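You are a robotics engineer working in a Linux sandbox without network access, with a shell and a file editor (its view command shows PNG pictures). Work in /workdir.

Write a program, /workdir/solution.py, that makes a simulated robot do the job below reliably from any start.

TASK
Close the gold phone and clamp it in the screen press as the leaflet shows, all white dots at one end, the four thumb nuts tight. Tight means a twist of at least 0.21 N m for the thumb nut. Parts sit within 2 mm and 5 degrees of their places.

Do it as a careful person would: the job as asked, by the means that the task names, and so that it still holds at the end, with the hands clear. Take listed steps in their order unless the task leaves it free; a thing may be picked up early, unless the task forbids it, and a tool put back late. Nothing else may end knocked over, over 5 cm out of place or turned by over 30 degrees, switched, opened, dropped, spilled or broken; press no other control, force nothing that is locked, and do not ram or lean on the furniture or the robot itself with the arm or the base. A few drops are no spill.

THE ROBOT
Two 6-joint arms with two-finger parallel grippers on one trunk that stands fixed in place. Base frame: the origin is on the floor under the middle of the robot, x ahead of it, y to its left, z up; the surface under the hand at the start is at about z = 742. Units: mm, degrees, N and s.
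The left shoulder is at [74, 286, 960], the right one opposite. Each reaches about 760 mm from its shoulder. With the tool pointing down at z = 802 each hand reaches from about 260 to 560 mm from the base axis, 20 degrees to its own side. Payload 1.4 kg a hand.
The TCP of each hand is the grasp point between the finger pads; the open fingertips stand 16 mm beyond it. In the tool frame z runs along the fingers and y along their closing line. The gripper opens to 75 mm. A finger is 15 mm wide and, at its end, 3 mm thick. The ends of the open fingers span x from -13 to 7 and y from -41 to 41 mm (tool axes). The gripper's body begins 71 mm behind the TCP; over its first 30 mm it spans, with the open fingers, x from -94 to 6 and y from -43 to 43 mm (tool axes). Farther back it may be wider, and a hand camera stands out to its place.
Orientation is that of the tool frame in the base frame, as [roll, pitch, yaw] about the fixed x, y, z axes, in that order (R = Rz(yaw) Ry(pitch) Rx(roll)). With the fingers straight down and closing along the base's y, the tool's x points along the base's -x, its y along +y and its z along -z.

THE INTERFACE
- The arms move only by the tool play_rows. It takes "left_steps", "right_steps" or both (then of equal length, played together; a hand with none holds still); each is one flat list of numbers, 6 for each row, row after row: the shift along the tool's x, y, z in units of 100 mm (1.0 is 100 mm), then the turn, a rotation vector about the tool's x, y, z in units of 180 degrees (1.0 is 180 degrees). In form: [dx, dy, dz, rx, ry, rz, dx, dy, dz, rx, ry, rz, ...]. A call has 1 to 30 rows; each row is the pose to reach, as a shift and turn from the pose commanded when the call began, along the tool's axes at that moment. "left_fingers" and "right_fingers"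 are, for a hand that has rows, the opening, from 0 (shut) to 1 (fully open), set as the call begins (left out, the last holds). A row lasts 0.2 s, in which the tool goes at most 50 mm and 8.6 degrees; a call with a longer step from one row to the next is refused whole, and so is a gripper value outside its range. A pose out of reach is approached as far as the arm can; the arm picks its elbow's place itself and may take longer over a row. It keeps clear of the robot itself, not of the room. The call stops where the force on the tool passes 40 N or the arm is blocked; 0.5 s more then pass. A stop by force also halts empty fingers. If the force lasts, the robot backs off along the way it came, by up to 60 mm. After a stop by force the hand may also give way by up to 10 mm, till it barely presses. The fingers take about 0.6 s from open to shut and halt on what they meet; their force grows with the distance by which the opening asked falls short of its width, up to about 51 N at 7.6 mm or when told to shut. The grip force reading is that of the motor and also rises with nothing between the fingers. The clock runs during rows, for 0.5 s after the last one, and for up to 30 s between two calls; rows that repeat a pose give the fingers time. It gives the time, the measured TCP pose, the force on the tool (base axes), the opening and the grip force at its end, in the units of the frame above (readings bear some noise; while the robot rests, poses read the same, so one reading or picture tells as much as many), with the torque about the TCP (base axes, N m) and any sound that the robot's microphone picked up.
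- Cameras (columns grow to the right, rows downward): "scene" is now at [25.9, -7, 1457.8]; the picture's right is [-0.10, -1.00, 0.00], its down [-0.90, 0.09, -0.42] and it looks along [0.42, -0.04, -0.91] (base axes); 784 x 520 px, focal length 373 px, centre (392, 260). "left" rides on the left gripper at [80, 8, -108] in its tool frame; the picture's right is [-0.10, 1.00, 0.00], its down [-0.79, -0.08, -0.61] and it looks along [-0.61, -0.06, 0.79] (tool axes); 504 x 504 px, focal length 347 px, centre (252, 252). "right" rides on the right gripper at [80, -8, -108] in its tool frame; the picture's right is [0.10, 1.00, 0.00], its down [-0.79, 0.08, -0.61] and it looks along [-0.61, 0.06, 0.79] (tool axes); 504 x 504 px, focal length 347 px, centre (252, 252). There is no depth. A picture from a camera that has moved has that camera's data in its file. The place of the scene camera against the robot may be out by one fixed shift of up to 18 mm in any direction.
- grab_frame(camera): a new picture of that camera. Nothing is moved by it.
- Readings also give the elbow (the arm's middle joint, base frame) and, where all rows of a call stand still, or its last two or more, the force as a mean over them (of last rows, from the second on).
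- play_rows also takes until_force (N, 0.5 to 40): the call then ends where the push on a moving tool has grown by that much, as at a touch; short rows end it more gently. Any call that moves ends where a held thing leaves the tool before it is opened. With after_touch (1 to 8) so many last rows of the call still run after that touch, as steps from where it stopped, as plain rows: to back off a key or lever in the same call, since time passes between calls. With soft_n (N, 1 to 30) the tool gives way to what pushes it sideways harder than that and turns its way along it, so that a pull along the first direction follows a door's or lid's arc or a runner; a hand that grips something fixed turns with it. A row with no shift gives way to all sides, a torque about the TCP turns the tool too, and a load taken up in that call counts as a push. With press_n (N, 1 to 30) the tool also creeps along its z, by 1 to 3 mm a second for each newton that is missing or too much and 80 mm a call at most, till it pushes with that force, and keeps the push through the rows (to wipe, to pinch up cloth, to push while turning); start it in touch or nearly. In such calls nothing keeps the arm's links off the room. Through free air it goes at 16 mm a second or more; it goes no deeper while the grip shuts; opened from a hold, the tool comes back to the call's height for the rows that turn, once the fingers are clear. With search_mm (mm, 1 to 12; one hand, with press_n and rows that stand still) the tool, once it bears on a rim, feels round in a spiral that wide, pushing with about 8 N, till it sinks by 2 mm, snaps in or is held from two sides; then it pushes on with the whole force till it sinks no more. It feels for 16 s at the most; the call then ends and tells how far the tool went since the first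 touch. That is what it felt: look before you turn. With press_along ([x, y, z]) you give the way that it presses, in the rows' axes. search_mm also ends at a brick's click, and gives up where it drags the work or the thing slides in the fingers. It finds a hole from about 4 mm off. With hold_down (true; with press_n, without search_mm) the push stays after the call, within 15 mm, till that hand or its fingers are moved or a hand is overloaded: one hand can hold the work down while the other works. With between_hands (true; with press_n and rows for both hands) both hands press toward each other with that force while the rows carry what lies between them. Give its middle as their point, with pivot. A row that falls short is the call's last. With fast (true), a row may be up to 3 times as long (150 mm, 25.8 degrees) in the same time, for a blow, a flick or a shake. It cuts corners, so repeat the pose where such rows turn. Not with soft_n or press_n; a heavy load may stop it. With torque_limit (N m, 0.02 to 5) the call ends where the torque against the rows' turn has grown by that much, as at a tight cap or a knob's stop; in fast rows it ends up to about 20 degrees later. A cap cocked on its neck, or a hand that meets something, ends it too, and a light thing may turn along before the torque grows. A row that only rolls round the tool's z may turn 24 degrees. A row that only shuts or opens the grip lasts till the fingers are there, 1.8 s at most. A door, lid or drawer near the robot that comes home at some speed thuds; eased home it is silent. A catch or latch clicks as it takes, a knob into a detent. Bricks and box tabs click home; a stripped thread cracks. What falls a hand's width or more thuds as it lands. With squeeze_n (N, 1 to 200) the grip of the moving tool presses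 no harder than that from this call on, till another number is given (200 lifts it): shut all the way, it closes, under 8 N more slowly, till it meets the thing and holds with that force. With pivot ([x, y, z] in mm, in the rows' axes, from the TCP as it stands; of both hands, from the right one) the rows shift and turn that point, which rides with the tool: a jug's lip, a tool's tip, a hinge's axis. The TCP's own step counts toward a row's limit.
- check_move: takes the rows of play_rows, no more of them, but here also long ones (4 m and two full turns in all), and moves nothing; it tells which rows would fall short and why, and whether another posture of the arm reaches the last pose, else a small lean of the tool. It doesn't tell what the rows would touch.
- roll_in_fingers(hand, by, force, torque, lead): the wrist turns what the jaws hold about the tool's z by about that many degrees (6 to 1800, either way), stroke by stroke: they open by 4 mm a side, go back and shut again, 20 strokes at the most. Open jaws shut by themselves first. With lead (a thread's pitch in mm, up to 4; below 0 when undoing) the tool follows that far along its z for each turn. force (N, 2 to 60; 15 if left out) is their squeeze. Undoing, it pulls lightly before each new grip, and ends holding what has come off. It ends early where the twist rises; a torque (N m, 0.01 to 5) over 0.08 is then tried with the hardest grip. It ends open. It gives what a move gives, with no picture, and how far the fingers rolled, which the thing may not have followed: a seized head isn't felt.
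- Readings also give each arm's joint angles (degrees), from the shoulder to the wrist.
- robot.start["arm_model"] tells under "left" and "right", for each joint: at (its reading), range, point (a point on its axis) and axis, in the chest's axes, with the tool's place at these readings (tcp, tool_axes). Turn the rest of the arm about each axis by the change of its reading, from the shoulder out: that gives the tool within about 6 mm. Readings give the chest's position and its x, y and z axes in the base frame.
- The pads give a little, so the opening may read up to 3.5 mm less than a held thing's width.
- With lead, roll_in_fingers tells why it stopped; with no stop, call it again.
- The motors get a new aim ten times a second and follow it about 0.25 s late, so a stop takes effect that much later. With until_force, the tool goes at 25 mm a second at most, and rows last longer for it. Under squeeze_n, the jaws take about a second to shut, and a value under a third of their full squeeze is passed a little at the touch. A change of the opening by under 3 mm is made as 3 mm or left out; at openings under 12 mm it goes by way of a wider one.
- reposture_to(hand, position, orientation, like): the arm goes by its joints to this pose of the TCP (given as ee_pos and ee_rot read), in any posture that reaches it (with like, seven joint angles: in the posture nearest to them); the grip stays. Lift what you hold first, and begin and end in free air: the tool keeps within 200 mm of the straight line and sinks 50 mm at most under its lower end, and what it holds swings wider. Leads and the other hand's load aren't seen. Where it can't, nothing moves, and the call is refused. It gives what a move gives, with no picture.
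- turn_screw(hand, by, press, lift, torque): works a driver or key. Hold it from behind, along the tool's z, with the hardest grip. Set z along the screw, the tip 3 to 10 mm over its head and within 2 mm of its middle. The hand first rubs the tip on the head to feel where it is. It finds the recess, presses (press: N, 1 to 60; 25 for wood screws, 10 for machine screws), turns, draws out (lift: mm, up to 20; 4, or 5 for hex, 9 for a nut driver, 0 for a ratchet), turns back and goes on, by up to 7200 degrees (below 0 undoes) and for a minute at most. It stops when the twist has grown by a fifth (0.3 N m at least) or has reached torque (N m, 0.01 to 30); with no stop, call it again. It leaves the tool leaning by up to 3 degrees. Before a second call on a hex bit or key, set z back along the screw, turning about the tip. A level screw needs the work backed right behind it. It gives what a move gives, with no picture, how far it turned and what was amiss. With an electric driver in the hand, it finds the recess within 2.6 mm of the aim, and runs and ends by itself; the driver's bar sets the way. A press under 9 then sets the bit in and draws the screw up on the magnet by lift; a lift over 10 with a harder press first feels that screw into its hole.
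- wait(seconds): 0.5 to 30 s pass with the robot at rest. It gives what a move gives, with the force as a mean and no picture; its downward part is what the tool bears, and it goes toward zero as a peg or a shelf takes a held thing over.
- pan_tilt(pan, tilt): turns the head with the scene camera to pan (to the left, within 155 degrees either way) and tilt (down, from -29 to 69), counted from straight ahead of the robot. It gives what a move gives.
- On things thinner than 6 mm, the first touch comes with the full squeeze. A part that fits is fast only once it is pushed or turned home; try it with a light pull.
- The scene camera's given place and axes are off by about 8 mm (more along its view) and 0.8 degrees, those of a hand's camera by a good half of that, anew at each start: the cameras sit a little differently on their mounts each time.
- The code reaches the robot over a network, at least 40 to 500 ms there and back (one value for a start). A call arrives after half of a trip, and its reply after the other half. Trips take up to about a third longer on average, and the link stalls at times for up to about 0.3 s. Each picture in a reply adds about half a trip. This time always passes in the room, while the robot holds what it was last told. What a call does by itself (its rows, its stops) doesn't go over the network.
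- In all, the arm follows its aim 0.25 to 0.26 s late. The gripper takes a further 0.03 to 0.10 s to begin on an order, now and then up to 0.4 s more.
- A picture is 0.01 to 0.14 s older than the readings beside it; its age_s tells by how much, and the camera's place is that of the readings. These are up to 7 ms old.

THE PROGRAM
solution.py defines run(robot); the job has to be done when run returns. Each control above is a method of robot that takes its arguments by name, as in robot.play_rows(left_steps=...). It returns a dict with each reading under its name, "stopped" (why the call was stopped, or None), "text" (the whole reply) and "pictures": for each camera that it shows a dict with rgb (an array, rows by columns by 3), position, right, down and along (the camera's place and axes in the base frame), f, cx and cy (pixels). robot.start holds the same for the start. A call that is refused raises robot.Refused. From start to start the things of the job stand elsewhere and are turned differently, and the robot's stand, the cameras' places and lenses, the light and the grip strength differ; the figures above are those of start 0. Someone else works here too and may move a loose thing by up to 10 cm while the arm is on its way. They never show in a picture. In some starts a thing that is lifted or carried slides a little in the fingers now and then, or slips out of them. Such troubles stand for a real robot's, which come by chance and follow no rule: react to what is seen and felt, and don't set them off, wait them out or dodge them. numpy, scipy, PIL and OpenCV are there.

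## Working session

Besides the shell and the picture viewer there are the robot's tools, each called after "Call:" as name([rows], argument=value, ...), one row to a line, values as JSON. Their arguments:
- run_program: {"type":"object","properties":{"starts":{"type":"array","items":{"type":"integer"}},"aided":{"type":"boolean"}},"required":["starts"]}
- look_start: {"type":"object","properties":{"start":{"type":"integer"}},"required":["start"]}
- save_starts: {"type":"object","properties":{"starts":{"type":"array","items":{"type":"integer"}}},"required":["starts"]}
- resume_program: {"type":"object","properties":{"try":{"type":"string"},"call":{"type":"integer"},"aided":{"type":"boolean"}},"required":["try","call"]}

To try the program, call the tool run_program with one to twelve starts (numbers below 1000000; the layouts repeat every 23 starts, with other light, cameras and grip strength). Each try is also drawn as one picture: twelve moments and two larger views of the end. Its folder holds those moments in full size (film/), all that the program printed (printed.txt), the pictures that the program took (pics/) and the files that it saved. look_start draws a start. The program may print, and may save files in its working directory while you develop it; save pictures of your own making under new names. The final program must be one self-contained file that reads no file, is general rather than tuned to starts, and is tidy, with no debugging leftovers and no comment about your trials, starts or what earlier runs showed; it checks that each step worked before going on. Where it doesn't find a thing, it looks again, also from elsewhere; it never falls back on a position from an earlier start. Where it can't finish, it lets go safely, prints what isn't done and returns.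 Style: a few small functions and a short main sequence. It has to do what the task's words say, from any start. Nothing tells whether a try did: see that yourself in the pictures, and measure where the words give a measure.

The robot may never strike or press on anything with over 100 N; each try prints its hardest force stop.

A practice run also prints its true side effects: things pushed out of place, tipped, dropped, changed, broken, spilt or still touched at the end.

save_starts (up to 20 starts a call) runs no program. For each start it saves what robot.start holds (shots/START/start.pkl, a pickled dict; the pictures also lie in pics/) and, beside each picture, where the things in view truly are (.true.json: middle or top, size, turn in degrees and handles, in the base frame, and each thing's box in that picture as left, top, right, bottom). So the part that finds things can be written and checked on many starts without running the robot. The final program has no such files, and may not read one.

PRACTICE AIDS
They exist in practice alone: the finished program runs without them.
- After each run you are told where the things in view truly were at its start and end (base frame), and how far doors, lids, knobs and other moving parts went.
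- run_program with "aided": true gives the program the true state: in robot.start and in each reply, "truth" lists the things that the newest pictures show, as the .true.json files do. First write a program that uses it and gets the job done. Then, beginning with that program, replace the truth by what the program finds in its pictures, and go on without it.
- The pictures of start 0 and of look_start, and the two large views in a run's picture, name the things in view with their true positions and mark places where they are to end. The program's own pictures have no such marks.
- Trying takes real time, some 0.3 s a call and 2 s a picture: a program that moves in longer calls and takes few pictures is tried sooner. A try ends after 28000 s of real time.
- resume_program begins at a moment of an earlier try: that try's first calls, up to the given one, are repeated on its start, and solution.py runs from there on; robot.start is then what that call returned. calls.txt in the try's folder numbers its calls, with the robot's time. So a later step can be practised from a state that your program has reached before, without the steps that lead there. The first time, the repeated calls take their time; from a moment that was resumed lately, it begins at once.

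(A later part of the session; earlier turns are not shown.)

```bash
cd /workdir && cat s/d_*.py s/e_*.py
```

```text
# ---------------------------------------------------------------- matching shapes to a picture

CHANNELS = np.float32([[0.3, 0.5, 0.2], [1.0, -1.0, 0.0], [0.5, 0.5, -1.0]])
WIDE = ((4, 16), (2, 6), (1, 4), (1, 3))
NEAR = ((2, 9), (1, 4), (1, 3))
FINE = ((1, 6), (1, 3))
SHINY = ("plate", "screen", "nut")
GOOD_MATCH, SURE_MATCH, WELL_SEEN = 0.45, 0.65, 15


def cast(things, camera, slopes):
    """Colour, depth and index of the thing that each ray from a camera meets first."""
    rays = np.c_[slopes.reshape(-1, 2), np.ones(slopes.size // 2)]
    u, v = rays[:, 0].copy(), rays[:, 1].copy()
    colour, depth, owner = np.full(rays.shape, 150.0), np.full(len(rays), np.inf), np.full(len(rays), -1)
    for index, thing in enumerate(things):
        eye = inv(thing.pose) @ camera
        back = inv(eye)
        for solid in thing.shape.solids:
            corners = apply(back, solid.corners)
            at = corners[:, :2] / np.maximum(corners[:, 2:], 1e-3)
            low, high = (at.min(0), at.max(0)) if corners[:, 2].min() > 1 else ((-9, -9), (9, 9))
            near = np.flatnonzero((u >= low[0]) & (u <= high[0]) & (v >= low[1]) & (v <= high[1]))
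            if not len(near) or corners[:, 2].max() < 1:
                continue
            slope = rays[near] @ (solid.planes[:, :3] @ eye[:3, :3]).T + 1e-12
            reach = -(solid.planes @ eye[:, 3]) / slope
            entry = np.where(slope < 0, reach, -np.inf)
            first = entry.max(1)
            hit = (first < np.where(slope > 0, reach, np.inf).min(1)) & (first > 0) & (first < depth[near])
            near = near[hit]
            colour[near], depth[near], owner[near] = solid.colours[entry[hit].argmax(1)], first[hit], index
    shape = slopes.shape[:-1]
    return (colour @ CHANNELS.T).reshape(*shape, 3), depth.reshape(shape), owner.reshape(shape)


def tops(things, points):
    """The height of these things, seen from far above, at each point."""
    sky = shift(*points.mean(0)[:2], 1e5) @ turn(X, 180.0)
    rays = apply(inv(sky), points)
    return np.maximum(1e5 - cast(things, sky, rays[:, :2] / rays[:, 2:])[1], SURFACE - 2)


def resting(shape, pose, supports):
    """The pose in which a shape comes to lie on what is under it."""
    foot = shape.grid(27, 9, 0) * (*(1 - 2.5 / shape.half), 0)
    heights = tops(supports, apply(levelled(pose, SURFACE), foot))
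    along, across, height = linprog((0, 0, 1), -(foot + (0, 0, 1)), -heights, bounds=(None, None)).x
    return levelled(pose, height) @ turn(Y, -np.degrees(np.arctan(along))) @ turn(X, np.degrees(np.arctan(across)))


class View:
    """A picture, in brightness and two colour differences, and the node of its camera."""

    def __init__(self, picture, camera):
        rgb = picture["rgb"].astype(np.float32)
        self.camera, self.focal = camera, picture["f"]
        self.centre, self.size = np.array([picture["cx"], picture["cy"]]) - 0.5, np.array(rgb.shape[1::-1])
        self.rgb = rgb  #DEV
        some = rgb[::6, ::6].reshape(-1, 3) + 1
        tint = some / some.mean(1, keepdims=True)
        grey = np.median(tint[np.ptp(tint, axis=1) <= max(0.35, np.ptp(tint, axis=1).min())], 0)
        image = rgb / grey @ CHANNELS.T
        self.levels = {step: cv2.GaussianBlur(image, (0, 0), blur) for step, blur in ((1, 0.6), (2, 1.6), (4, 3.4))}

    def project(self, points):
        local = apply(inv(self.camera.pose), points)
        return local[..., :2] / np.maximum(local[..., 2:], 1e-3) * self.focal + self.centre, local[..., 2]

    def inside(self, pixels, border=0):
        return ((pixels > border) & (pixels < self.size - 1 - border)).all(-1)

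    def sample(self, pixels, step=1):
        u, v = np.moveaxis(np.clip(pixels, -1e4, 1e4).astype(np.float32), -1, 0)
        return cv2.remap(self.levels[step], u, v, cv2.INTER_LINEAR, borderMode=cv2.BORDER_REPLICATE)

    def cast(self, things, pixels):
        return cast(things, self.camera.pose, (pixels - self.centre) / self.focal)

    def shows_reversed(self, things, part):
        """Whether the mark of a part shows at the other end than it should."""
        mark = part.shape.solids[1].corners.mean(0) + 0.6 * combinations((-1, 1), (-1, 1), (0,)).T
        pixels = self.project(apply(part.pose, [mark, mark * (-1, -1, 1)]))[0]
        colour, _, owner = self.cast(things, pixels)
        expected, seen = (np.subtract(*pair.mean(1)) for pair in (colour, self.sample(pixels)))
        shown = self.inside(pixels).all() and (owner == things.index(part)).all()
        return shown and seen @ expected < -0.35 * expected @ expected


class Edges:
    """The edge points that a view should show, and how well the picture matches at offsets across each."""

    def __init__(self, view, things, wanted, step, reach):
        self.step, self.offsets = step, np.arange(-2 * reach, 2 * reach + 1) * step / 2
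        self.gather(view, wanted)
        self.keep(view.inside(self.pixels, 3 * step) & (self.depth > 20))
        self.keep(view.cast(things, self.pixels)[1] > self.depth - 0.3)
        self.expect(view, things, wanted)
        if len(self.owner):
            self.compare(view, reach)

    def keep(self, mask):
        for name in ("owner", "shiny", "weight", "pixels", "depth", "normal", "jacobian"):
            setattr(self, name, getattr(self, name)[mask])

    def gather(self, view, wanted):
        columns = [self.outline(view, thing) for thing in wanted]
        self.owner = np.repeat(np.arange(len(wanted)), [len(column[0]) for column in columns])
        self.shiny = np.array([thing.kind in SHINY for thing in wanted])[self.owner]
        *plain, blocks = zip(*columns)
        self.pixels, self.depth, self.normal, self.weight = map(np.concatenate, plain)
        self.jacobian = block_diag(*blocks)

    def outline(self, view, thing):
        """Pixel, depth, normal, weight and shift per twist for a thing's silhouette and sharp edges."""
        pose, rows = inv(view.camera.pose) @ thing.pose, thing.shape.samples
        sight = inv(pose)[:3, 3] - rows[:, :3]
        one, other = (sight * rows[:, 6:9]).sum(1) > 0, (sight * rows[:, 9:12]).sum(1) > 0
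        rows = rows[(one != other) | (one & ((rows[:, 6:9] * rows[:, 9:12]).sum(1) < 0.5))][::self.step]
        local, direction = apply(pose, rows[:, :3]), rows[:, 3:6] @ pose[:3, :3].T
        depth = np.maximum(local[:, 2:], 1)
        flat = local[:, :2] / depth
        along = direction[:, :2] - flat * direction[:, 2:]
        length = norm(along, axis=1) + 1e-9
        normal = along[:, ::-1] * (1, -1) / length[:, None]
        pull = np.c_[normal, -(flat * normal).sum(1)] * view.focal / depth @ pose[:3, :3]
        weight = rows[:, 12] * np.minimum(1, length * np.minimum(1, view.focal / depth[:, 0]))
        jacobian = np.c_[pull, np.radians(np.cross(rows[:, :3], pull))]
        return flat * view.focal + view.centre, depth[:, 0], normal, weight, jacobian

    def expect(self, view, things, wanted):
        across = np.arange(-9.5, 10) * self.step / 2
        colour, _, owner = view.cast(things, self.pixels[:, None] + across[:, None] * self.normal[:, None])
        slope = np.diff(colour, axis=1)
        contrast = norm(slope[:, 9], axis=1)
        masks = [index for index, thing in enumerate(things) if thing.kind == "robot" and thing not in wanted]
        good = (contrast > 12) & ~np.isin(owner, masks).any(1)
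        self.weight = self.weight * np.minimum(1, contrast / 70) ** 2
        self.keep(good)
        self.pattern = gaussian_filter1d(slope[good], 2.2, axis=1, mode="constant")[:, 3:-3]

    def compare(self, view, reach):
        """Correlates with the pattern; on shiny things also with reversed brightness, at colour edges by hue alone."""
        across = np.arange(-2 * reach - 6.5, 2 * reach + 7) * self.step / 2
        line = self.pixels[:, None] + across[:, None] * self.normal[:, None]
        along = (self.normal[:, ::-1] * (1, -1))[:, None] * self.step
        slope = np.diff(sum(view.sample(line + k * along, self.step) for k in (-1.3, 0, 1.3)) / 3, axis=1)
        window = np.exp(-0.5 * (np.arange(-6, 7) / 4.0) ** 2)
        slide = np.lib.stride_tricks.sliding_window_view
        cross = np.einsum("nsck,nkc->nsc", slide(slope, 13, axis=1), self.pattern * window[:, None])
        own, seen = (window @ self.pattern ** 2)[:, None], slide(slope ** 2, 13, axis=1) @ window

        def correlation(weights):
            size = np.abs(weights)
            return cross @ weights / np.sqrt((own @ size + 4) * ((seen + 0.06 * own) @ size + 4))

        self.score = np.max([correlation((1, 1, 1)), 0.8 * correlation((-1, 1, 1)) * self.shiny[:, None],
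                             0.9 * correlation((0, 1, 1)) * (own @ (0, 1, 1) > 250)], 0)

    def rough(self, prior):
        """The offsets, within a few sigma of the prior, that lay the most edges on good matches."""
        rng = np.random.default_rng(0)
        pick = rng.permutation(len(self.owner))[:350]
        modes, sizes, _ = np.linalg.svd(self.jacobian @ np.linalg.cholesky(prior), full_matrices=False)
        modes = (modes * sizes)[:, :10]
        count = modes.shape[1]
        mean, spread = np.zeros(count), np.eye(count)
        for width in (9, 7, 5, 5, 3, 1):
            table = np.pad(maximum_filter1d(np.clip(self.score[pick], 0, 1) ** 3, width, axis=1), ((0, 0), (1, 1)))
            tries = np.vstack([mean, rng.multivariate_normal(mean, spread, 1200)])
            cell = np.clip((tries @ modes[pick].T - self.offsets[0]) * 2 / self.step + 1.5, 0, table.shape[1] - 1)
            gain = table[np.arange(len(pick)), cell.astype(int)] @ self.weight[pick] / self.weight[pick].sum()
            best = tries[np.argsort(0.003 * (tries ** 2).sum(1) - gain)[:50]]
            mean, spread = best[:4].mean(0), np.cov(best.T) + 1e-5 * np.eye(count)
        return modes @ best[0]

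    def nearest(self, expected, width):
        """Offset and quality of the best match near the expected offset of each edge."""
        score, rows = self.score, np.arange(len(self.score))
        peak = (score[:, 1:-1] >= score[:, :-2]) & (score[:, 1:-1] > score[:, 2:])
        distance = (self.offsets[1:-1] - expected[:, None]) / width
        k = (np.clip(score[:, 1:-1], 0, 1) ** 2 * peak / (1 + distance ** 2)).argmax(1) + 1
        a, b, c = score[rows, k - 1], score[rows, k], score[rows, k + 1]
        fraction = np.clip(0.5 * (a - c) / np.minimum(a - 2 * b + c, -1e-9), -0.5, 0.5)
        return self.offsets[k] + fraction * self.step / 2, np.clip((b - 0.4) / 0.35, 0, 1) * peak[rows, k - 1]

    def fit(self, prior, moved, expected, weight):
        """Robust least squares. Gives the gain, the pull on the prior and how well each edge matches."""
        for width in np.array([2.0, 1.4, 1.0, 0.7, 0.7]) * self.step:
            offset, quality = self.nearest(expected, 1.5 * width)
            trust = weight * quality / (1 + ((offset - expected) / width) ** 2) ** 2 / self.step ** 2
            information = self.jacobian.T @ (self.jacobian * trust[:, None])
            damping = inv(np.eye(len(prior)) + information @ prior)
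            pull = damping @ (self.jacobian.T @ (trust * offset) + information @ moved)
            expected = self.jacobian @ (prior @ pull - moved)
        return damping @ information, pull, quality * (np.abs(offset - expected) < 1.3 * self.step)


def align(view, things, wanted, schedule):
    """Updates the belief so that the edges of `wanted` fit the picture, and notes how well each one does."""
    belief = view.camera.belief
    total, counted, learnt = np.zeros(len(belief.cov)), np.ones(len(wanted)), 0.0
    jitter = np.diag(np.tile(np.square([0.15, 0.15, 0.3, 0.3, 0.3, 0.15]), len(wanted)))
    for thing in wanted:
        thing.seen = thing.match = 0.0
    for step, reach in schedule:
        edges = Edges(view, things, wanted, step, reach)
        if len(edges.owner) < 10:
            continue
        relative = np.vstack([thing.jacobian(thing.pose) - view.camera.jacobian(thing.pose) for thing in wanted])
        lever = belief.cov @ relative.T
        prior = relative @ lever + jitter
        expected = edges.rough(prior) if (step, reach) == schedule[0] else np.zeros(len(edges.owner))
        gain, pull, good = edges.fit(prior, relative @ total, expected, edges.weight * counted[edges.owner])
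        belief.nudge(lever @ pull - total)
        total, learnt = lever @ pull, lever @ gain @ lever.T
        for index, thing in enumerate(wanted):
            weight = edges.weight * (edges.owner == index)
            thing.seen, thing.match = weight.sum(), weight @ good / (weight.sum() + 1e-9)
            counted[index] = step > 1 or (thing.match > 0.3 and thing.seen > 5)
    belief.cov = belief.cov - learnt
    belief.cov = (belief.cov + belief.cov.T) / 2


# ---------------------------------------------------------------- finding shapes in a picture

def features(image):
    """Colour slopes and hue, scaled so that faint and strong ones count almost alike."""
    image = cv2.GaussianBlur(np.float32(image), (0, 0), 0.9)
    slopes = np.dstack([cv2.Sobel(image, -1, 1, 0), cv2.Sobel(image, -1, 0, 1)])
    hue = image[..., 1:] / (image[..., :1] + 20)
    return (slopes / np.sqrt((slopes ** 2).sum(2, keepdims=True) + 40 ** 2),
            hue / np.sqrt((hue ** 2).sum(2, keepdims=True) + 0.25 ** 2))


def ground_pixels(view, middle, cells, cell):
    span = np.arange(-cells, cells + 1) * cell
    return view.project(middle + np.dstack([*np.meshgrid(span, span), np.zeros((len(span), len(span)))]))[0]


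def likely_poses(view, thing, ground, others, radius, count):
    """Likeness and pose where the picture, seen from above, looks most like a thing, within `radius` of it."""
    start, shape, first = thing.pose[:3, 3], thing.shape, heading(thing.pose) - SYMMETRY.get(thing.kind, 0) / 2
    cell = max(1.0, norm(shape.half) / 45, radius / 220)
    middle, small, large = start + (0, 0, shape.face), int(norm(shape.half) / cell) + 5, int(radius / cell)
    pixels, patch = ground_pixels(view, middle, large + small, cell), ground_pixels(view, middle, small, cell)
    free = view.inside(pixels, 2) & (view.cast(others, pixels)[2] < 0)
    free = cv2.erode(np.float32(free), np.ones((3, 3)))[..., None]
    slopes, hue = features(view.sample(pixels))
    size = [fft.next_fast_len(len(pixels), True)] * 2
    spectrum = fft.rfft2(np.dstack([slopes, hue, (hue ** 2).sum(2), np.ones_like(free)]) * free, size, (0, 1))
    peaks = []
    for angle in first + np.arange(0, SYMMETRY.get(thing.kind, 360), 4 if small > 30 else 8):
        thing.local = inv(thing.parent.pose) @ shift(*start) @ turn(Z, angle)
        colour, _, owner = view.cast([thing, *ground], patch)
        slopes, hue = features(colour)
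        body = np.float32(owner == 0)
        slopes *= cv2.dilate(body, np.ones((5, 5)))[..., None]
        body = 0.3 * body[..., None] / (body.sum() + 1)
        kernel = np.dstack([slopes / ((slopes ** 2).sum() + 1), 2 * hue * body, -body, -(hue ** 2 * body).sum(2)])
        product = (spectrum * fft.rfft2(kernel, size, (0, 1)).conj()).sum(2)
        score = np.float32(fft.irfft2(product, size)[:2 * large + 1, :2 * large + 1])
        y, x = np.nonzero(score == cv2.dilate(score, np.ones((9, 9))))
        peaks += [(score[y[k], x[k]], x[k] - large, y[k] - large, angle) for k in np.argsort(-score[y, x])[:count]]
    found = []
    for likeness, x, y, angle in sorted(peaks, reverse=True):
        pose = shift(cell * x, cell * y) @ shift(*start) @ turn(Z, angle)
        if len(found) < count and all(norm(to_twist(inv(other) @ pose)) > 15 for _, other in found):
            found.append((likeness, pose))
    return found


# ---------------------------------------------------------------- arms

FRICTION = np.array([0.28, 1.0, 0.6, 0.7, 0.62, 0.5])
JOINT_SIGMAS = (1.0, 1.5, 2.0, 3.5, 3.5, 3.5)
SLACK = (0.6, 0.6, 0.6, 0.15, 0.15, 0.15)
PARKED = {"left": (35.0, -16.0, 104.0, 92.0, 0.0, 0.0), "right": (30.0, -33.0, 108.0, 93.0, 0.0, 0.0)}
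STIFFNESS = np.array([24.4, 24.4, 24.4, 3.0, 3.0, 3.0])
IDLE = FRICTION * 0.3
ROUGHNESS = (0.12, 0.1, 0.2, 0.1, 0.06, 0.03)
HEED = np.array([1, 1, 0.5, 0.4, 0.4, 0.8])
FULL_OPENING, LEAST_BEND = 75.0, 18.0


def camera_pose(picture):
    u, _, v = np.linalg.svd(np.stack([picture["right"], picture["down"], picture["along"]], 1))
    return from_axes(u @ v, picture["position"])


class Arm:
    """One arm: its readings, its learnt errors and its basic moves."""

    def __init__(self, robot, side, room):
        self.robot, self.side, self.links = robot, side, []
        joint_sigmas = [(0.3, 0.3, 0.3, *(0.1 + sigma * np.eye(3)[axis])) for axis, sigma in zip(AXES, JOINT_SIGMAS)]
        for sigma in ((6, 6, 6, 0.7, 0.7, 0.7), *joint_sigmas, SLACK):
            self.links.append(Node(room.belief, (self.links or [room])[-1], np.eye(4), sigma))
        self.tool = self.links[-1]
        self.tool.shape = PALM
        self.fingers = [Node(room.belief, self.tool, np.eye(4), (0.1, 0.15, 0.1, 0.1, 0.1, 0.1), FINGERS[way])
                        for way in (1, -1)]
        self.read(robot.start)
        mount = inv(self.measured) @ camera_pose(robot.start["pictures"][side])
        self.camera = Node(room.belief, self.tool, mount, (3, 3, 5, 0.4, 0.4, 0.4))
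        self.command, self.pictured, self.weight = self.measured, self.joints, 0.0

    def read(self, reply):
        axes = Rotation.from_euler("xyz", reply[self.side + "_ee_rot"], degrees=True).as_matrix()
        self.measured = from_axes(axes, reply[self.side + "_ee_pos"])
        self.joints = joints_for(self.side, self.measured)
        self.opening = reply[self.side + "_gripper_width"]
        self.twist = reply[self.side + "_torque"][2]
        for link, step in zip(self.links, self.steps(self.joints)):
            link.local = step
        for node, way in zip(self.fingers, (1, -1)):
            node.local = shift(y=way * self.opening / 2)

    @property
    def aim(self):
        return joints_for(self.side, self.command)

    @property
    def offsets(self):
        return np.array([to_twist(link.error)[3 + axis] for link, axis in zip(self.links[1:], AXES)])

    def steps(self, joints):
        """The steps from link to link. Near full stretch, the errors of the joints cost some reach."""
        stretch = 1 / np.sin(np.radians(np.maximum(joints[..., 2], LEAST_BEND) / 2))
        return link_steps(self.side, joints, FOREARM - 0.0073 * (stretch * self.offsets[1:4].sum()) ** 2)

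    def frames(self, joints):
        """Where the links truly are at these joint readings."""
        steps = [step @ link.error for step, link in zip(self.steps(joints), self.links)]
        return list(itertools.accumulate(steps, np.matmul))

    def solve(self, poses, rounds=6):
        """The joint readings at which the tool is truly at these poses."""
        nominal, offsets = poses, self.offsets
        for _ in range(rounds):
            joints = joints_for(self.side, nominal, LEAST_BEND + offsets[2])
            nominal = tool_pose(self.side, joints) @ inv(self.frames(joints - offsets)[-1]) @ poses
        return joints_for(self.side, nominal, LEAST_BEND + offsets[2]) - offsets

    def rest(self):
        self.read(self.robot.wait(seconds=0.5))

    def play(self, path, **options):
        """Plays joint angles as rows. Tells why it stopped early, if it did."""
        poses = tool_pose(self.side, np.clip(path, JOINT_LOW - 3, JOINT_HIGH + 2))
        for first in range(0, len(poses), 30):
            part = poses[first:first + 30]
            rows = np.array([to_twist(step) for step in inv(self.command) @ part]) / np.repeat((100, 180), 3)
            reply = self.robot.play_rows(**{self.side + "_steps": rows.ravel().tolist()}, **options)
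            self.read(reply)
            self.command = part[-1]
            if reply["stopped"] or "out of reach" in reply["text"]:
                self.command = self.measured
                return reply["stopped"] or "out of reach"
        return None

    def spaced(self, waypoints, pace, swing=7.5):
        """Fills in joint angles so that the tool goes at most `pace` mm and `swing` degrees a row."""
        path = []
        for a, b in zip(waypoints, waypoints[1:]):
            poses = tool_pose(self.side, np.linspace(a, b, 5))
            steps = 4 * np.array([to_twist(step) for step in inv(poses[:-1]) @ poses[1:]])
            count = int(max(norm(steps[:, :3], axis=1).max() / pace, norm(steps[:, 3:], axis=1).max() / swing)) + 1
            path += list(np.linspace(a, b, count + 1)[1:])

    def follow(self, waypoints, pace=35.0, swing=7.5, **options):
        """Moves through joint angles, aiming ahead of each joint by most of what its friction holds it back."""
        path = self.spaced([self.joints, *waypoints], pace, swing)
        ahead = path + self.sag() + 0.7 * FRICTION * np.clip(np.diff([self.joints, *path], axis=0) / 0.1, -1, 1)
        fast = swing > 8
        rows = self.spaced([self.aim, *ahead], *((140, 25.5) if fast else (48, 8.4)))
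        stop = self.play([self.aim, *rows] if "squeeze_n" in options else rows, fast=fast, **options)
        if stop and "torque" not in stop:
            raise Trouble(f"the {self.side} arm was stopped: {stop}")
        return not stop

    def miss(self, pose):
        """Shift and turn, in the room's axes, from where the tool truly is to a pose."""
        tool = self.tool.pose
        return np.r_[pose[:3, 3] - tool[:3, 3], to_twist(pose @ inv(tool))[3:]]

    def lever(self):
        """The tool's shift and turn for a degree of each joint."""
        return 10 * np.array([self.miss(pose) for pose in self.frames(self.joints + 0.1 * np.eye(6))[-1]]).T

    def sag(self):
        """How far the aim has to lead the joints to bear the weight in the hand."""
        return self.weight * self.lever()[2] / STIFFNESS

    def ease(self, joints):
        stop = self.play(joints + np.outer((0.55, 0.2, 0), self.aim - joints))
        if stop:
            raise Trouble(f"the {self.side} arm was stopped: {stop}")

    def correction(self, miss):
        """Joint changes that make up for a miss with as few joints as will do, since each one sticks and slips."""
        used = combinations(*[(0, 1)] * 6).T
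        levers, wanted = self.lever() * HEED[:, None] * used[:, None], (miss * HEED)[:, None]
        changes = np.linalg.solve(levers.swapaxes(1, 2) @ levers + 0.2 * np.eye(6), levers.swapaxes(1, 2) @ wanted)
        cost = ((levers @ changes - wanted) ** 2 + 0.2 * changes ** 2).sum((1, 2)) + used @ ROUGHNESS
        return changes[cost.argmin(), :, 0]

    def steer(self, pose, beside, above, tries=10):
        """Goes straight to a pose and corrects the aim until the readings agree, within these margins."""
        if norm(self.miss(pose)) > 7:
            self.follow([self.solve(pose)], pace=5)
        for _ in range(tries):
            miss = self.miss(pose)
            dev_log("    steer", miss)  #DEV
            if norm(np.delete(miss * HEED, Z)) < beside and abs(miss[Z]) < above:
                return
            change, lag = self.correction(np.clip(miss, -4, 4)), self.aim - self.joints - self.sag()
            way = np.sign(change.round(6))
            lag = np.where(way, way * np.maximum(way * lag, 0.6 * FRICTION) + 0.8 * change, np.clip(lag, -IDLE, IDLE))
            self.ease(self.joints + self.sag() + np.clip(lag, -FRICTION - 1.2, FRICTION + 1.2))

    def fingers_to(self, opening, squeeze=200.0):
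        return {self.side + "_fingers": min(1.0, opening / FULL_OPENING), "squeeze_n": squeeze}

    def grip(self, opening, squeeze=200.0):
        self.play([self.aim], **self.fingers_to(opening, squeeze))
```

```bash
cd /workdir && cat s/f_*.py s/g_*.py
```

```text
# ---------------------------------------------------------------- the bench as the robot knows it

KINDS = ("base", "plate", "pad", "pad", "screen", "phone", "battery", "nut", "nut", "nut", "nut", "board")
LYING = (4, 4, 0.1, 0.1, 0.1, 5)
PERCHED = (4, 4, 1.5, 2.5, 2.5, 5)
EXACT = np.zeros(6)
LEAST_MERIT = {"nut": 1.15, "battery": 1.05, "board": 0.85, "phone": 0.75}


class Bench:
    """The robot, the mat and the parts, and the ways to look at them."""

    def __init__(self, robot):
        self.robot, self.belief = robot, Belief()
        self.room = Node(self.belief, None, np.eye(4), EXACT, DECK)
        self.arms = [Arm(robot, side, self.room) for side in SHOULDER]
        self.head, self.place = (Node(self.belief, self.room, np.eye(4), EXACT) for _ in range(2))
        self.mat, self.rails, *self.parts = [Node(self.belief, self.room, shift(z=-SURFACE), EXACT, SHAPES[kind], kind)
                                             for kind in ("mat", "rails", *KINDS)]
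        self.base, self.plate = self.parts[:2]

    def other(self, arm):
        return self.arms[arm is self.arms[0]]

    def scenery(self):
        hands = [node for arm in self.arms for node in (arm.tool, *arm.fingers)]
        return [self.mat, self.room, *hands, *[thing for thing in (self.rails, *self.parts) if thing.pose[2, 3] > 0]]

    def picture(self, arm):
        """A view from a hand, taken once the arm has stopped swinging."""
        for _ in range(5):
            picture = self.robot.grab_frame(camera=arm.side)["pictures"][arm.side]
            swing = to_twist(inv(arm.measured @ arm.camera.local) @ camera_pose(picture))
            if norm(swing[:3]) < 2 and norm(swing[3:]) < 0.35:
                break
            dev_log("  swinging", swing)  #DEV
            arm.rest()
        travelled = norm((arm.joints - arm.pictured) * (1, 1, 0.5, 0.5, 0.5, 0.3))
        arm.tool.forget(min(1.0, 0.1 + travelled / 40), SLACK)
        arm.pictured = arm.joints
        return View(picture, arm.camera)

    def overview(self, pan, down):
        self.robot.pan_tilt(pan=pan, tilt=down)
        self.robot.wait(seconds=0.5)
        picture = self.robot.grab_frame(camera="scene")["pictures"]["scene"]
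        self.head.hang(self.room, camera_pose(picture), (12, 12, 15, 0.6, 0.6, 0.6))
        return View(picture, self.head)

    def track(self, view, schedule):
        """Fits all that is known to a view, and turns round the parts that show their mark at the other end."""
        things = self.scenery()
        wanted = [thing for thing in things if thing.kind != "robot" or thing.parent is view.camera.parent]
        align(view, things, wanted, schedule)
        for part in self.parts:
            marked = part.kind not in SYMMETRY and part.parent is self.room and view.camera is not self.head
            if marked and part.seen > WELL_SEEN and part.match > GOOD_MATCH and view.shows_reversed(things, part):
                dev_log("REVERSED", part.kind)  #DEV
                self.lay(part, part.pose @ turn(Z, 180.0))
                align(view, things, [part], NEAR)
        dev_view(self, view)  #DEV

    def look(self, arm, part):
        """Updates the belief from a hand's view; with more doubt if the part at work or the press fits poorly."""
        view, before = self.picture(arm), self.belief.save()
        self.track(view, NEAR)
        matches = {thing: thing.match for thing in (part, self.base) if thing.seen > WELL_SEEN}
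        if min(matches.values(), default=1) < SURE_MATCH:
            first = self.belief.save()
            self.belief.restore(before)
            arm.tool.doubt((3, 3, 3, 0.7, 0.7, 0.7))
            self.base.doubt((3, 3, 0, 0, 0, 3))
            part.doubt((4, 4, 1.5, 3, 3, 6))
            self.track(view, WIDE)
            dev_log("  second look", list(matches.values()), [thing.match for thing in matches])  #DEV
            if sum(thing.match - match for thing, match in matches.items()) < 0.08:
                self.belief.restore(first)
        return view

    def lay(self, part, pose):
        """Takes a part to lie at a pose: flat if that is all on the mat, else roughly so."""
        corners = apply(inv(self.mat.pose) @ pose, part.shape.grid(2, 2, 0))
        flat = part is self.mat or (np.abs(corners) < (*(self.mat.shape.half + 3), 1)).all()
        part.hang(self.room, pose, LYING if flat else PERCHED)

    def on_bench(self, pose):
        x, y, _ = apply(inv(self.mat.pose), pose[:3, 3])
        return abs(x) < 210 and -320 < y < 290

    def supports(self, part):
        return [thing for thing in self.scenery() if thing.kind != "robot" and thing is not part and not thing.rests_on(part)]

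    def settled(self, view, part, pose):
        """Where a part that is seen at this pose truly lies: farther along the line of sight, on what is there."""
        sight, supports = pose[:3, 3] - view.camera.pose[:3, 3], self.supports(part)
        for height in SURFACE + np.arange(40, -4, -3):
            rest = resting(part.shape, shift(*sight * (height - pose[2, 3]) / sight[2]) @ pose, supports)
            if rest[2, 3] > height - 1.5:
                break
        return rest

    def find(self, view, part, around, radius, strayed=False):
        """Seeks a part in a view, near a point at the height of its foot. One that has strayed may lie on others."""
        before = self.belief.save()
        ground = [thing for thing in self.scenery() if thing is not part and (thing is self.mat or thing.rests_on(part))]
        others = [thing for thing in self.scenery()
                  if thing not in (part, *ground) and (not strayed or thing.kind in ("robot", part.kind))]
        part.hang(self.room, shift(*around) @ turn(Z, heading(part.pose)), LYING)
        guesses = [(likeness, pose) for likeness, pose in likely_poses(view, part, ground, others, radius, 12)
                   if (self.on_bench(pose) if ground else pose[:2, 0] @ pose[:2, 3] > 0)]
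        guesses = [guess for guess in guesses[:3] if guess[0] > 0.7 * guesses[0][0]]
        guesses += [(likeness + 0.1, self.settled(view, part, pose)) for likeness, pose in guesses if strayed]
        best, chosen = LEAST_MERIT.get(part.kind, 0.9) + 0.1 * strayed, before
        for likeness, pose in guesses:
            self.lay(part, pose)
            align(view, self.scenery(), [part], NEAR if view.camera is not self.head or not ground else FINE)
            dev_log("find", part.kind, pose[:3, 3], heading(pose), part.match, part.seen, likeness)  #DEV
            if part.match + likeness > best and part.seen > WELL_SEEN:
                best, chosen = part.match + likeness, self.belief.save()
            self.belief.restore(before)
        self.belief.restore(chosen)
        return chosen is not before


# ---------------------------------------------------------------- planning

FINGER_BALLS = np.array([(4, 1, 13, 3), (-3, 1, 13, 3), (3, 2, 3, 4), (-9, 2, 3, 4), (1, 4, -10, 6), (-19, 4, -10, 6),
                         (-2, 8, -28, 10), (-32, 10, -28, 11), (-5, 12, -50, 15), (-40, 12, -50, 15),
                         (-78, 5, -55, 17)], float)
HAND_BALLS = np.array([*[(x, y, -80, 23) for x in (-12, -76) for y in (-27, 27)], (-44, 0, -115, 36),
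                       (88, 0, -120, 24), (45, 0, -100, 15)], float)
ARM_BALLS = {3: np.array([(-30, 0, z, 45) for z in (60, 130, 200)], float),
             4: np.array([(0, 0, 0, 50), (0, 0, 74, 42), (-62, 0, 74, 45), (-50, 0, 25, 40)], float)}
TIP_HEIGHT = {"screen": -0.7, "plate": 8.0, "nut": 4.0}
ROUND_WIDTH = {"plate": 27.5, "nut": 28.0}
LIFT, MOST_FOLD, DETOUR = 32.0, 204.0, 1.5


def block(pose, low, high):
    """An obstacle box, as the pose that maps the room into it and its half size."""
    low, high = np.array(low, float), np.array(high, float)
    return inv(pose @ shift(*(low + high) / 2)), (high - low) / 2


def balls(arm, joints, opening, load=None):
    """Centres and radii of the balls that cover an arm and the part in its hand."""
    frames = arm.frames(joints)
    hand = [(FINGER_BALLS + (0, opening / 2, 0, 0)) * (1, way, 1, 1) for way in (1, -1)] + [HAND_BALLS]
    if load:
        hand.append(np.c_[apply(inv(arm.tool.pose) @ load.pose, load.shape.grid(5, 3, 2)), np.full(15, 3)])
    groups = {**ARM_BALLS, 7: np.vstack(hand)}
    return (np.concatenate([apply(frames[link], group[:, :3]) for link, group in groups.items()], -2),
            np.concatenate([group[:, 3] for group in groups.values()]))


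def part_blocks(bench, skip, roomy):
    """The press and the loose parts. `roomy` fills the space between the studs."""
    base = bench.base.pose
    blocks = [block(base, (-90, -61, 0), (90, 61, STUD_TOP if roomy else 8)),
              *[block(base @ shift(*stud), (-4, -4, 0), (4, 4, STUD_TOP - 8)) for stud in STUDS],
              *[block(base @ shift(*corner * (57, 24)), (-10, -10, 0), (10, 10, GUIDE_TOP)) for corner in CORNERS
                if skip and skip.kind in ("pad", "phone")]]
    blocks += [block(bench.rails.pose, rail.corners.min(0), rail.corners.max(0)) for rail in bench.rails.shape.solids]
    for part in bench.parts[1:]:
        if part is not skip and (part.parent is bench.room or part.kind in ROUND_WIDTH):
            corners = np.vstack([solid.corners for solid in part.shape.solids])
            bodies = [solid.corners for solid in part.shape.solids[:2]] if part.kind == "plate" else [corners]
            blocks += [block(part.pose, body.min(0) - (0, 0, 10), body.max(0) - (0, 0, 2.5)) for body in bodies]
    return blocks


def obstacles(bench, arm, skip=None, roomy=False):
    """Bench, wall, leaflet, the robot's deck, the other arm and the parts."""
    mat, other = bench.mat.pose, bench.other(arm)
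    centres, radii = balls(other, np.array(PARKED[other.side]), FULL_OPENING)
    return [block(mat, (-205, -330, -99), (500, 900, -7)), block(mat, (-205, 300, -9), (200, 900, 25)),
            block(mat, (-900, -600, -99), (900, -319, 900)),
            block(mat @ shift(x=180) @ turn(Y, 27), (0, -330, 0), (200, 900, 300)),
            block(np.eye(4), (-200, -440, 850), (160, 440, 900)),
            block(np.eye(4), (centres - radii[:, None]).min(0), (centres + radii[:, None]).max(0)),
            *part_blocks(bench, skip, roomy)]


def clearance(blocks, centres, radii):
    least = np.full(centres.shape[:-2], np.inf)
    for into, half in blocks:
        beyond = np.abs(apply(into, centres)) - half
        distance = norm(np.maximum(beyond, 0), axis=-1) + np.minimum(beyond.max(-1), 0)
        least = np.minimum(least, (distance - radii).min(-1))
    return least


def strain(arm, blocks, poses, opening, wanted_gap=6.0):
    """How awkward each tool pose is; infinite where the arm cannot be there."""
    joints = arm.solve(poses, 3)
    margin = np.minimum(joints - JOINT_LOW, JOINT_HIGH - joints)
    cost = (np.maximum(0, 1 - margin / (8, 8, 8, 8, 30, 8)) ** 2).sum(-1) + (joints[..., 4] / 70) ** 2
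    cost += (np.maximum(0, 55 - joints[..., 2]) / 45) ** 2
    gap, possible = np.full(cost.shape, -1.0), (margin > 0).all(-1)
    gap[possible] = clearance(blocks, *balls(arm, joints[possible], opening))
    return np.where(gap > 0, cost + 2 * np.maximum(0, 1 - gap / wanted_gap) ** 2, np.inf)


def raised(arm, pose, height):
    """Joint angles over a pose; where the arm is too short for that, it swings up from the shoulder."""
    joints = arm.solve(shift(z=height) @ pose)
    if (joints > JOINT_LOW - 1).all() and (joints < JOINT_HIGH + 1).all():
        return joints
    reach = norm(pose[:2, 3] - SHOULDER[arm.side][:2]) - CRANK
    return arm.solve(pose) - (0, np.degrees(height / reach), 0, 0, 0, 0)


def route(bench, arm, goal, load=None, wanted_gap=22.0):
    """Joint angles that lead to a goal, with the hand lifted and drawn in as far as the obstacles need."""
    share = np.linspace(0, 1, 25)
    rise, fold, ramp, delay = combinations((0, 3, 6, 10, 15, 22, 32, 45), (0, 0.7, 1.3, 1.9), (0.17, 0.5), (0, 0.15))
    ahead = np.clip((share - delay[:, None]) / (1 - 2 * delay[:, None]), 0, 1)
    bulge = np.minimum(1, np.minimum(share, 1 - share) / ramp[:, None]) * rise[:, None]
    lift = np.outer(fold, (0, 0, 1, -1, 0, 0)) + (0, -1, 0, 1, 0, 0)
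    paths = arm.joints + ahead[..., None] * (goal - arm.joints) + bulge[..., None] * lift[:, None]
    paths = np.clip(paths, JOINT_LOW - 2, JOINT_HIGH + 1)
    paths[..., 3] = np.minimum(paths[..., 3], MOST_FOLD - paths[..., 2])
    centres, radii = balls(arm, paths, arm.opening, load)
    gap = clearance(obstacles(bench, arm, load, roomy=True), centres, radii)
    steps = norm(np.diff(centres, axis=1), axis=-1).max(-1)
    cost = (steps * (1 + 30 * np.maximum(0, 1 - np.minimum(gap[:, 1:], gap[:, :-1]) / wanted_gap) ** 2)).sum(1)
    best = cost.argmin()
    dev_log("route", rise[best], fold[best], gap[best].min(), gap[best, [0, -1]])  #DEV
    if gap[best].min() < min(0, gap[best, 0], gap[best, -1]) - 2:
        raise Trouble(f"the {arm.side} arm has no free way")
    bends = norm(np.diff(paths[best], 2, axis=0), axis=1) > 1e-6
    return [*paths[best, 1:-1][bends], goal]


def leaning_holds(offset, height, azimuth, lean):
    """Tool poses whose lowest fingertip corner is at a height, leaning away from the camera."""
    tip = np.where(lean > 0, 7, -5) * np.sin(np.radians(lean))
    return shift(offset, 0, height + tip) @ turn(Z, azimuth) @ turn(Y, 180.0 - lean) @ shift(z=-16)


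def holds_on(part):
    """Tool poses, in a part's frame, that hold it across its width, and how poor a hold each one is."""
    step = {"nut": 15, "plate": 30, "board": 90}.get(part.kind, 180)
    spare = part.shape.half[0] - 14
    offsets = np.linspace(-spare, spare, 7) if step == 180 else (0,)
    offset, azimuth, lean = combinations(offsets, np.arange(0, 360, step), np.arange(-24, 49, 8))
    height = 1.5 if (part.kind, part.parent.kind) == ("screen", "phone") else TIP_HEIGHT.get(part.kind, 0.0)
    blind = np.cos(np.radians(azimuth)) ** 2 * (part.kind == "plate")
    return leaning_holds(offset, height, azimuth, lean), (offset / 50) ** 2 + ((lean - 4) / 30) ** 2 + blind


def width_in(part, hold):
    """A part's width between the fingers."""
    return ROUND_WIDTH.get(part.kind) or 2 * part.shape.half[np.abs(hold[:2, 1]).argmax()]


def free_spots(bench, part, count=90):
    """Poses on the mat with room round the part."""
    x, y, angle = combinations(np.arange(-160, 161, 16), np.arange(-260, 261, 20), np.arange(0, 360, 15))
    spots = shift(x, y, 0) @ turn(Z, angle)
    outline = part.shape.grid(9, 5, 1)
    spots = bench.mat.pose @ spots[(np.abs(apply(spots, outline))[..., :2] < bench.mat.shape.half - 4).all((1, 2))]
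    spots = np.random.default_rng(len(spots)).permutation(spots)[:5000]
    gap = clearance(part_blocks(bench, part, roomy=True), apply(spots, outline), 0)
    return spots[np.argsort(-np.minimum(gap, 22), kind="stable")[:min(count, (gap > 8).sum())]]


def efforts(bench, part, poses, spare):
    """How awkward it is to hold a part, by pose, arm and hold, with the fingers open by `spare` more than it needs."""
    holds, poor = holds_on(part)
    width = max(width_in(part, hold) for hold in holds)
    return np.stack([strain(arm, obstacles(bench, arm, part), poses[:, None] @ holds, width + spare)
                     for arm in bench.arms], 1) + poor / 2


def plan_transfer(bench, part, parent, places):
    """Arm, hold, parent and place for the next move of a part: one of its places, or a spot for a better hold."""
    taking = efforts(bench, part, part.pose[None], 10)
    placing = efforts(bench, part, parent.pose @ places, 4) * (1 if part.kind == "nut" else 3)
    stops, costs = places, taking + placing
    if costs.min() > taking.min() + placing.min() + DETOUR or not np.isfinite(costs.min()):
        spots = free_spots(bench, part)
        there = efforts(bench, part, spots, 14)
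        onward = np.minimum((there + placing.min(0)).min((1, 2)), there.min((1, 2)) + placing.min() + 3 * DETOUR)
        stops, costs = np.vstack([stops, spots]), np.vstack([costs, taking + there + onward[:, None, None] + DETOUR])
    if not np.isfinite(costs.min()):
        raise Trouble(f"the {part.kind} cannot be brought to its place")
    stop, arm, hold = np.unravel_index(costs.argmin(), costs.shape)
    holds = holds_on(part)[0]  #DEV
    dev_log("plan", part.kind, bench.arms[arm].side, "direct" if stop < len(places) else "via", "off %.0f az %.0f lean %.0f" % (holds[hold][0, 3], heading(holds[hold]), 180 - tilt(holds[hold])), taking.min(), placing.min(), costs.min(), bench.arms[arm].solve(part.pose @ holds[hold]).round(), bench.arms[arm].solve((parent.pose if stop < len(places) else np.eye(4)) @ stops[stop] @ holds[hold]).round())  #DEV
    return bench.arms[arm], holds_on(part)[0][hold], parent if stop < len(places) else bench.room, stops[stop]


def pushes_on(part):
    """Points just outside a part's outline, the shifts of a fingertip from there, and where each leaves the part."""
    side, along, slant, length = combinations((0, 90, 180, 270), (-0.7, 0, 0.7), (-30, 0, 30), (25, 45))
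    outward, sideways = np.moveaxis(turn(Z, side)[:, :3, :2], -1, 0)
    level = levelled(part.pose, part.pose[2, 3] - 2)
    points = apply(level, (outward + along[:, None] * sideways) * (*part.shape.half, 0))
    ways = -(level @ turn(Z, side + slant))[:, :3, 0]
    levers, moves = points - level[:3, 3], ways * length[:, None]
    spin = np.cross(levers, moves)[:, 2] / ((levers ** 2).sum(1) + 0.35 * (part.shape.half ** 2).sum())
    ends = shift(*(points + moves).T) @ turn(Z, np.degrees(spin)) @ shift(*-points.T) @ part.pose
    return points - 12 * ways, moves + 10 * ways, ends


def pointing(bearing):
    """Poses of the shut hand, leaning out along about this bearing, with its lowest corner at the origin."""
    azimuth, lean, roll = combinations((-15, 0, 15), (15, 35, 48, 55, 62), (-90, -50, 0, 50, 90))
    hands = turn(Z, bearing + azimuth) @ turn(Y, 180 - lean) @ turn(Z, roll)
    tips = apply(hands, combinations((7, -5), (2, -2), (16,)).T)
    return shift(*-tips[np.arange(len(tips)), tips[..., 2].argmin(1)].T) @ hands


def plan_push(bench, part):
    """Arm, starting pose in the part's frame and shift of a push that makes a part easier to hold."""
    starts, moves, ends = pushes_on(part)
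    reach = np.min([norm(ends[:, :3, 3] - shoulder, axis=1) for shoulder in SHOULDER.values()], 0)
    later = np.minimum(efforts(bench, part, ends, 10).min((1, 2)), 6) + reach / 25
    later += np.maximum(0, 4 - clearance(obstacles(bench, bench.arms[0], part), apply(ends, part.shape.grid(9, 5, 1)), 0)) / 3
    options = []
    for arm in bench.arms:
        hands = shift(*starts.T)[:, None] @ pointing(bearing_of(arm.side, part.pose[:3, 3]))
        riding_up = np.minimum(0, (hands[..., :3, 2] * moves[:, None]).sum(-1)) / norm(moves, axis=1)[:, None]
        cost = (strain(arm, obstacles(bench, arm), hands, 0) + later[:, None] + 4 * riding_up ** 2
                + strain(arm, obstacles(bench, arm, part), shift(*moves.T)[:, None] @ hands, 0))
        push, hand = np.unravel_index(cost.argmin(), cost.shape)
        options.append((cost.min(), arm, inv(part.pose) @ hands[push, hand], moves[push]))
        dev_log("push", part.kind, arm.side, cost.min(), later[push], apply(inv(part.pose), starts[push]), moves[push], heading(ends[push]), 180 - tilt(hands[push, hand]), arm.solve(hands[push, hand]).round(), riding_up[push, hand])  #DEV
    cost, *plan = min(options, key=lambda option: option[0])
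    if not np.isfinite(cost):
        raise Trouble(f"the {part.kind} cannot be reached")
    return plan
```

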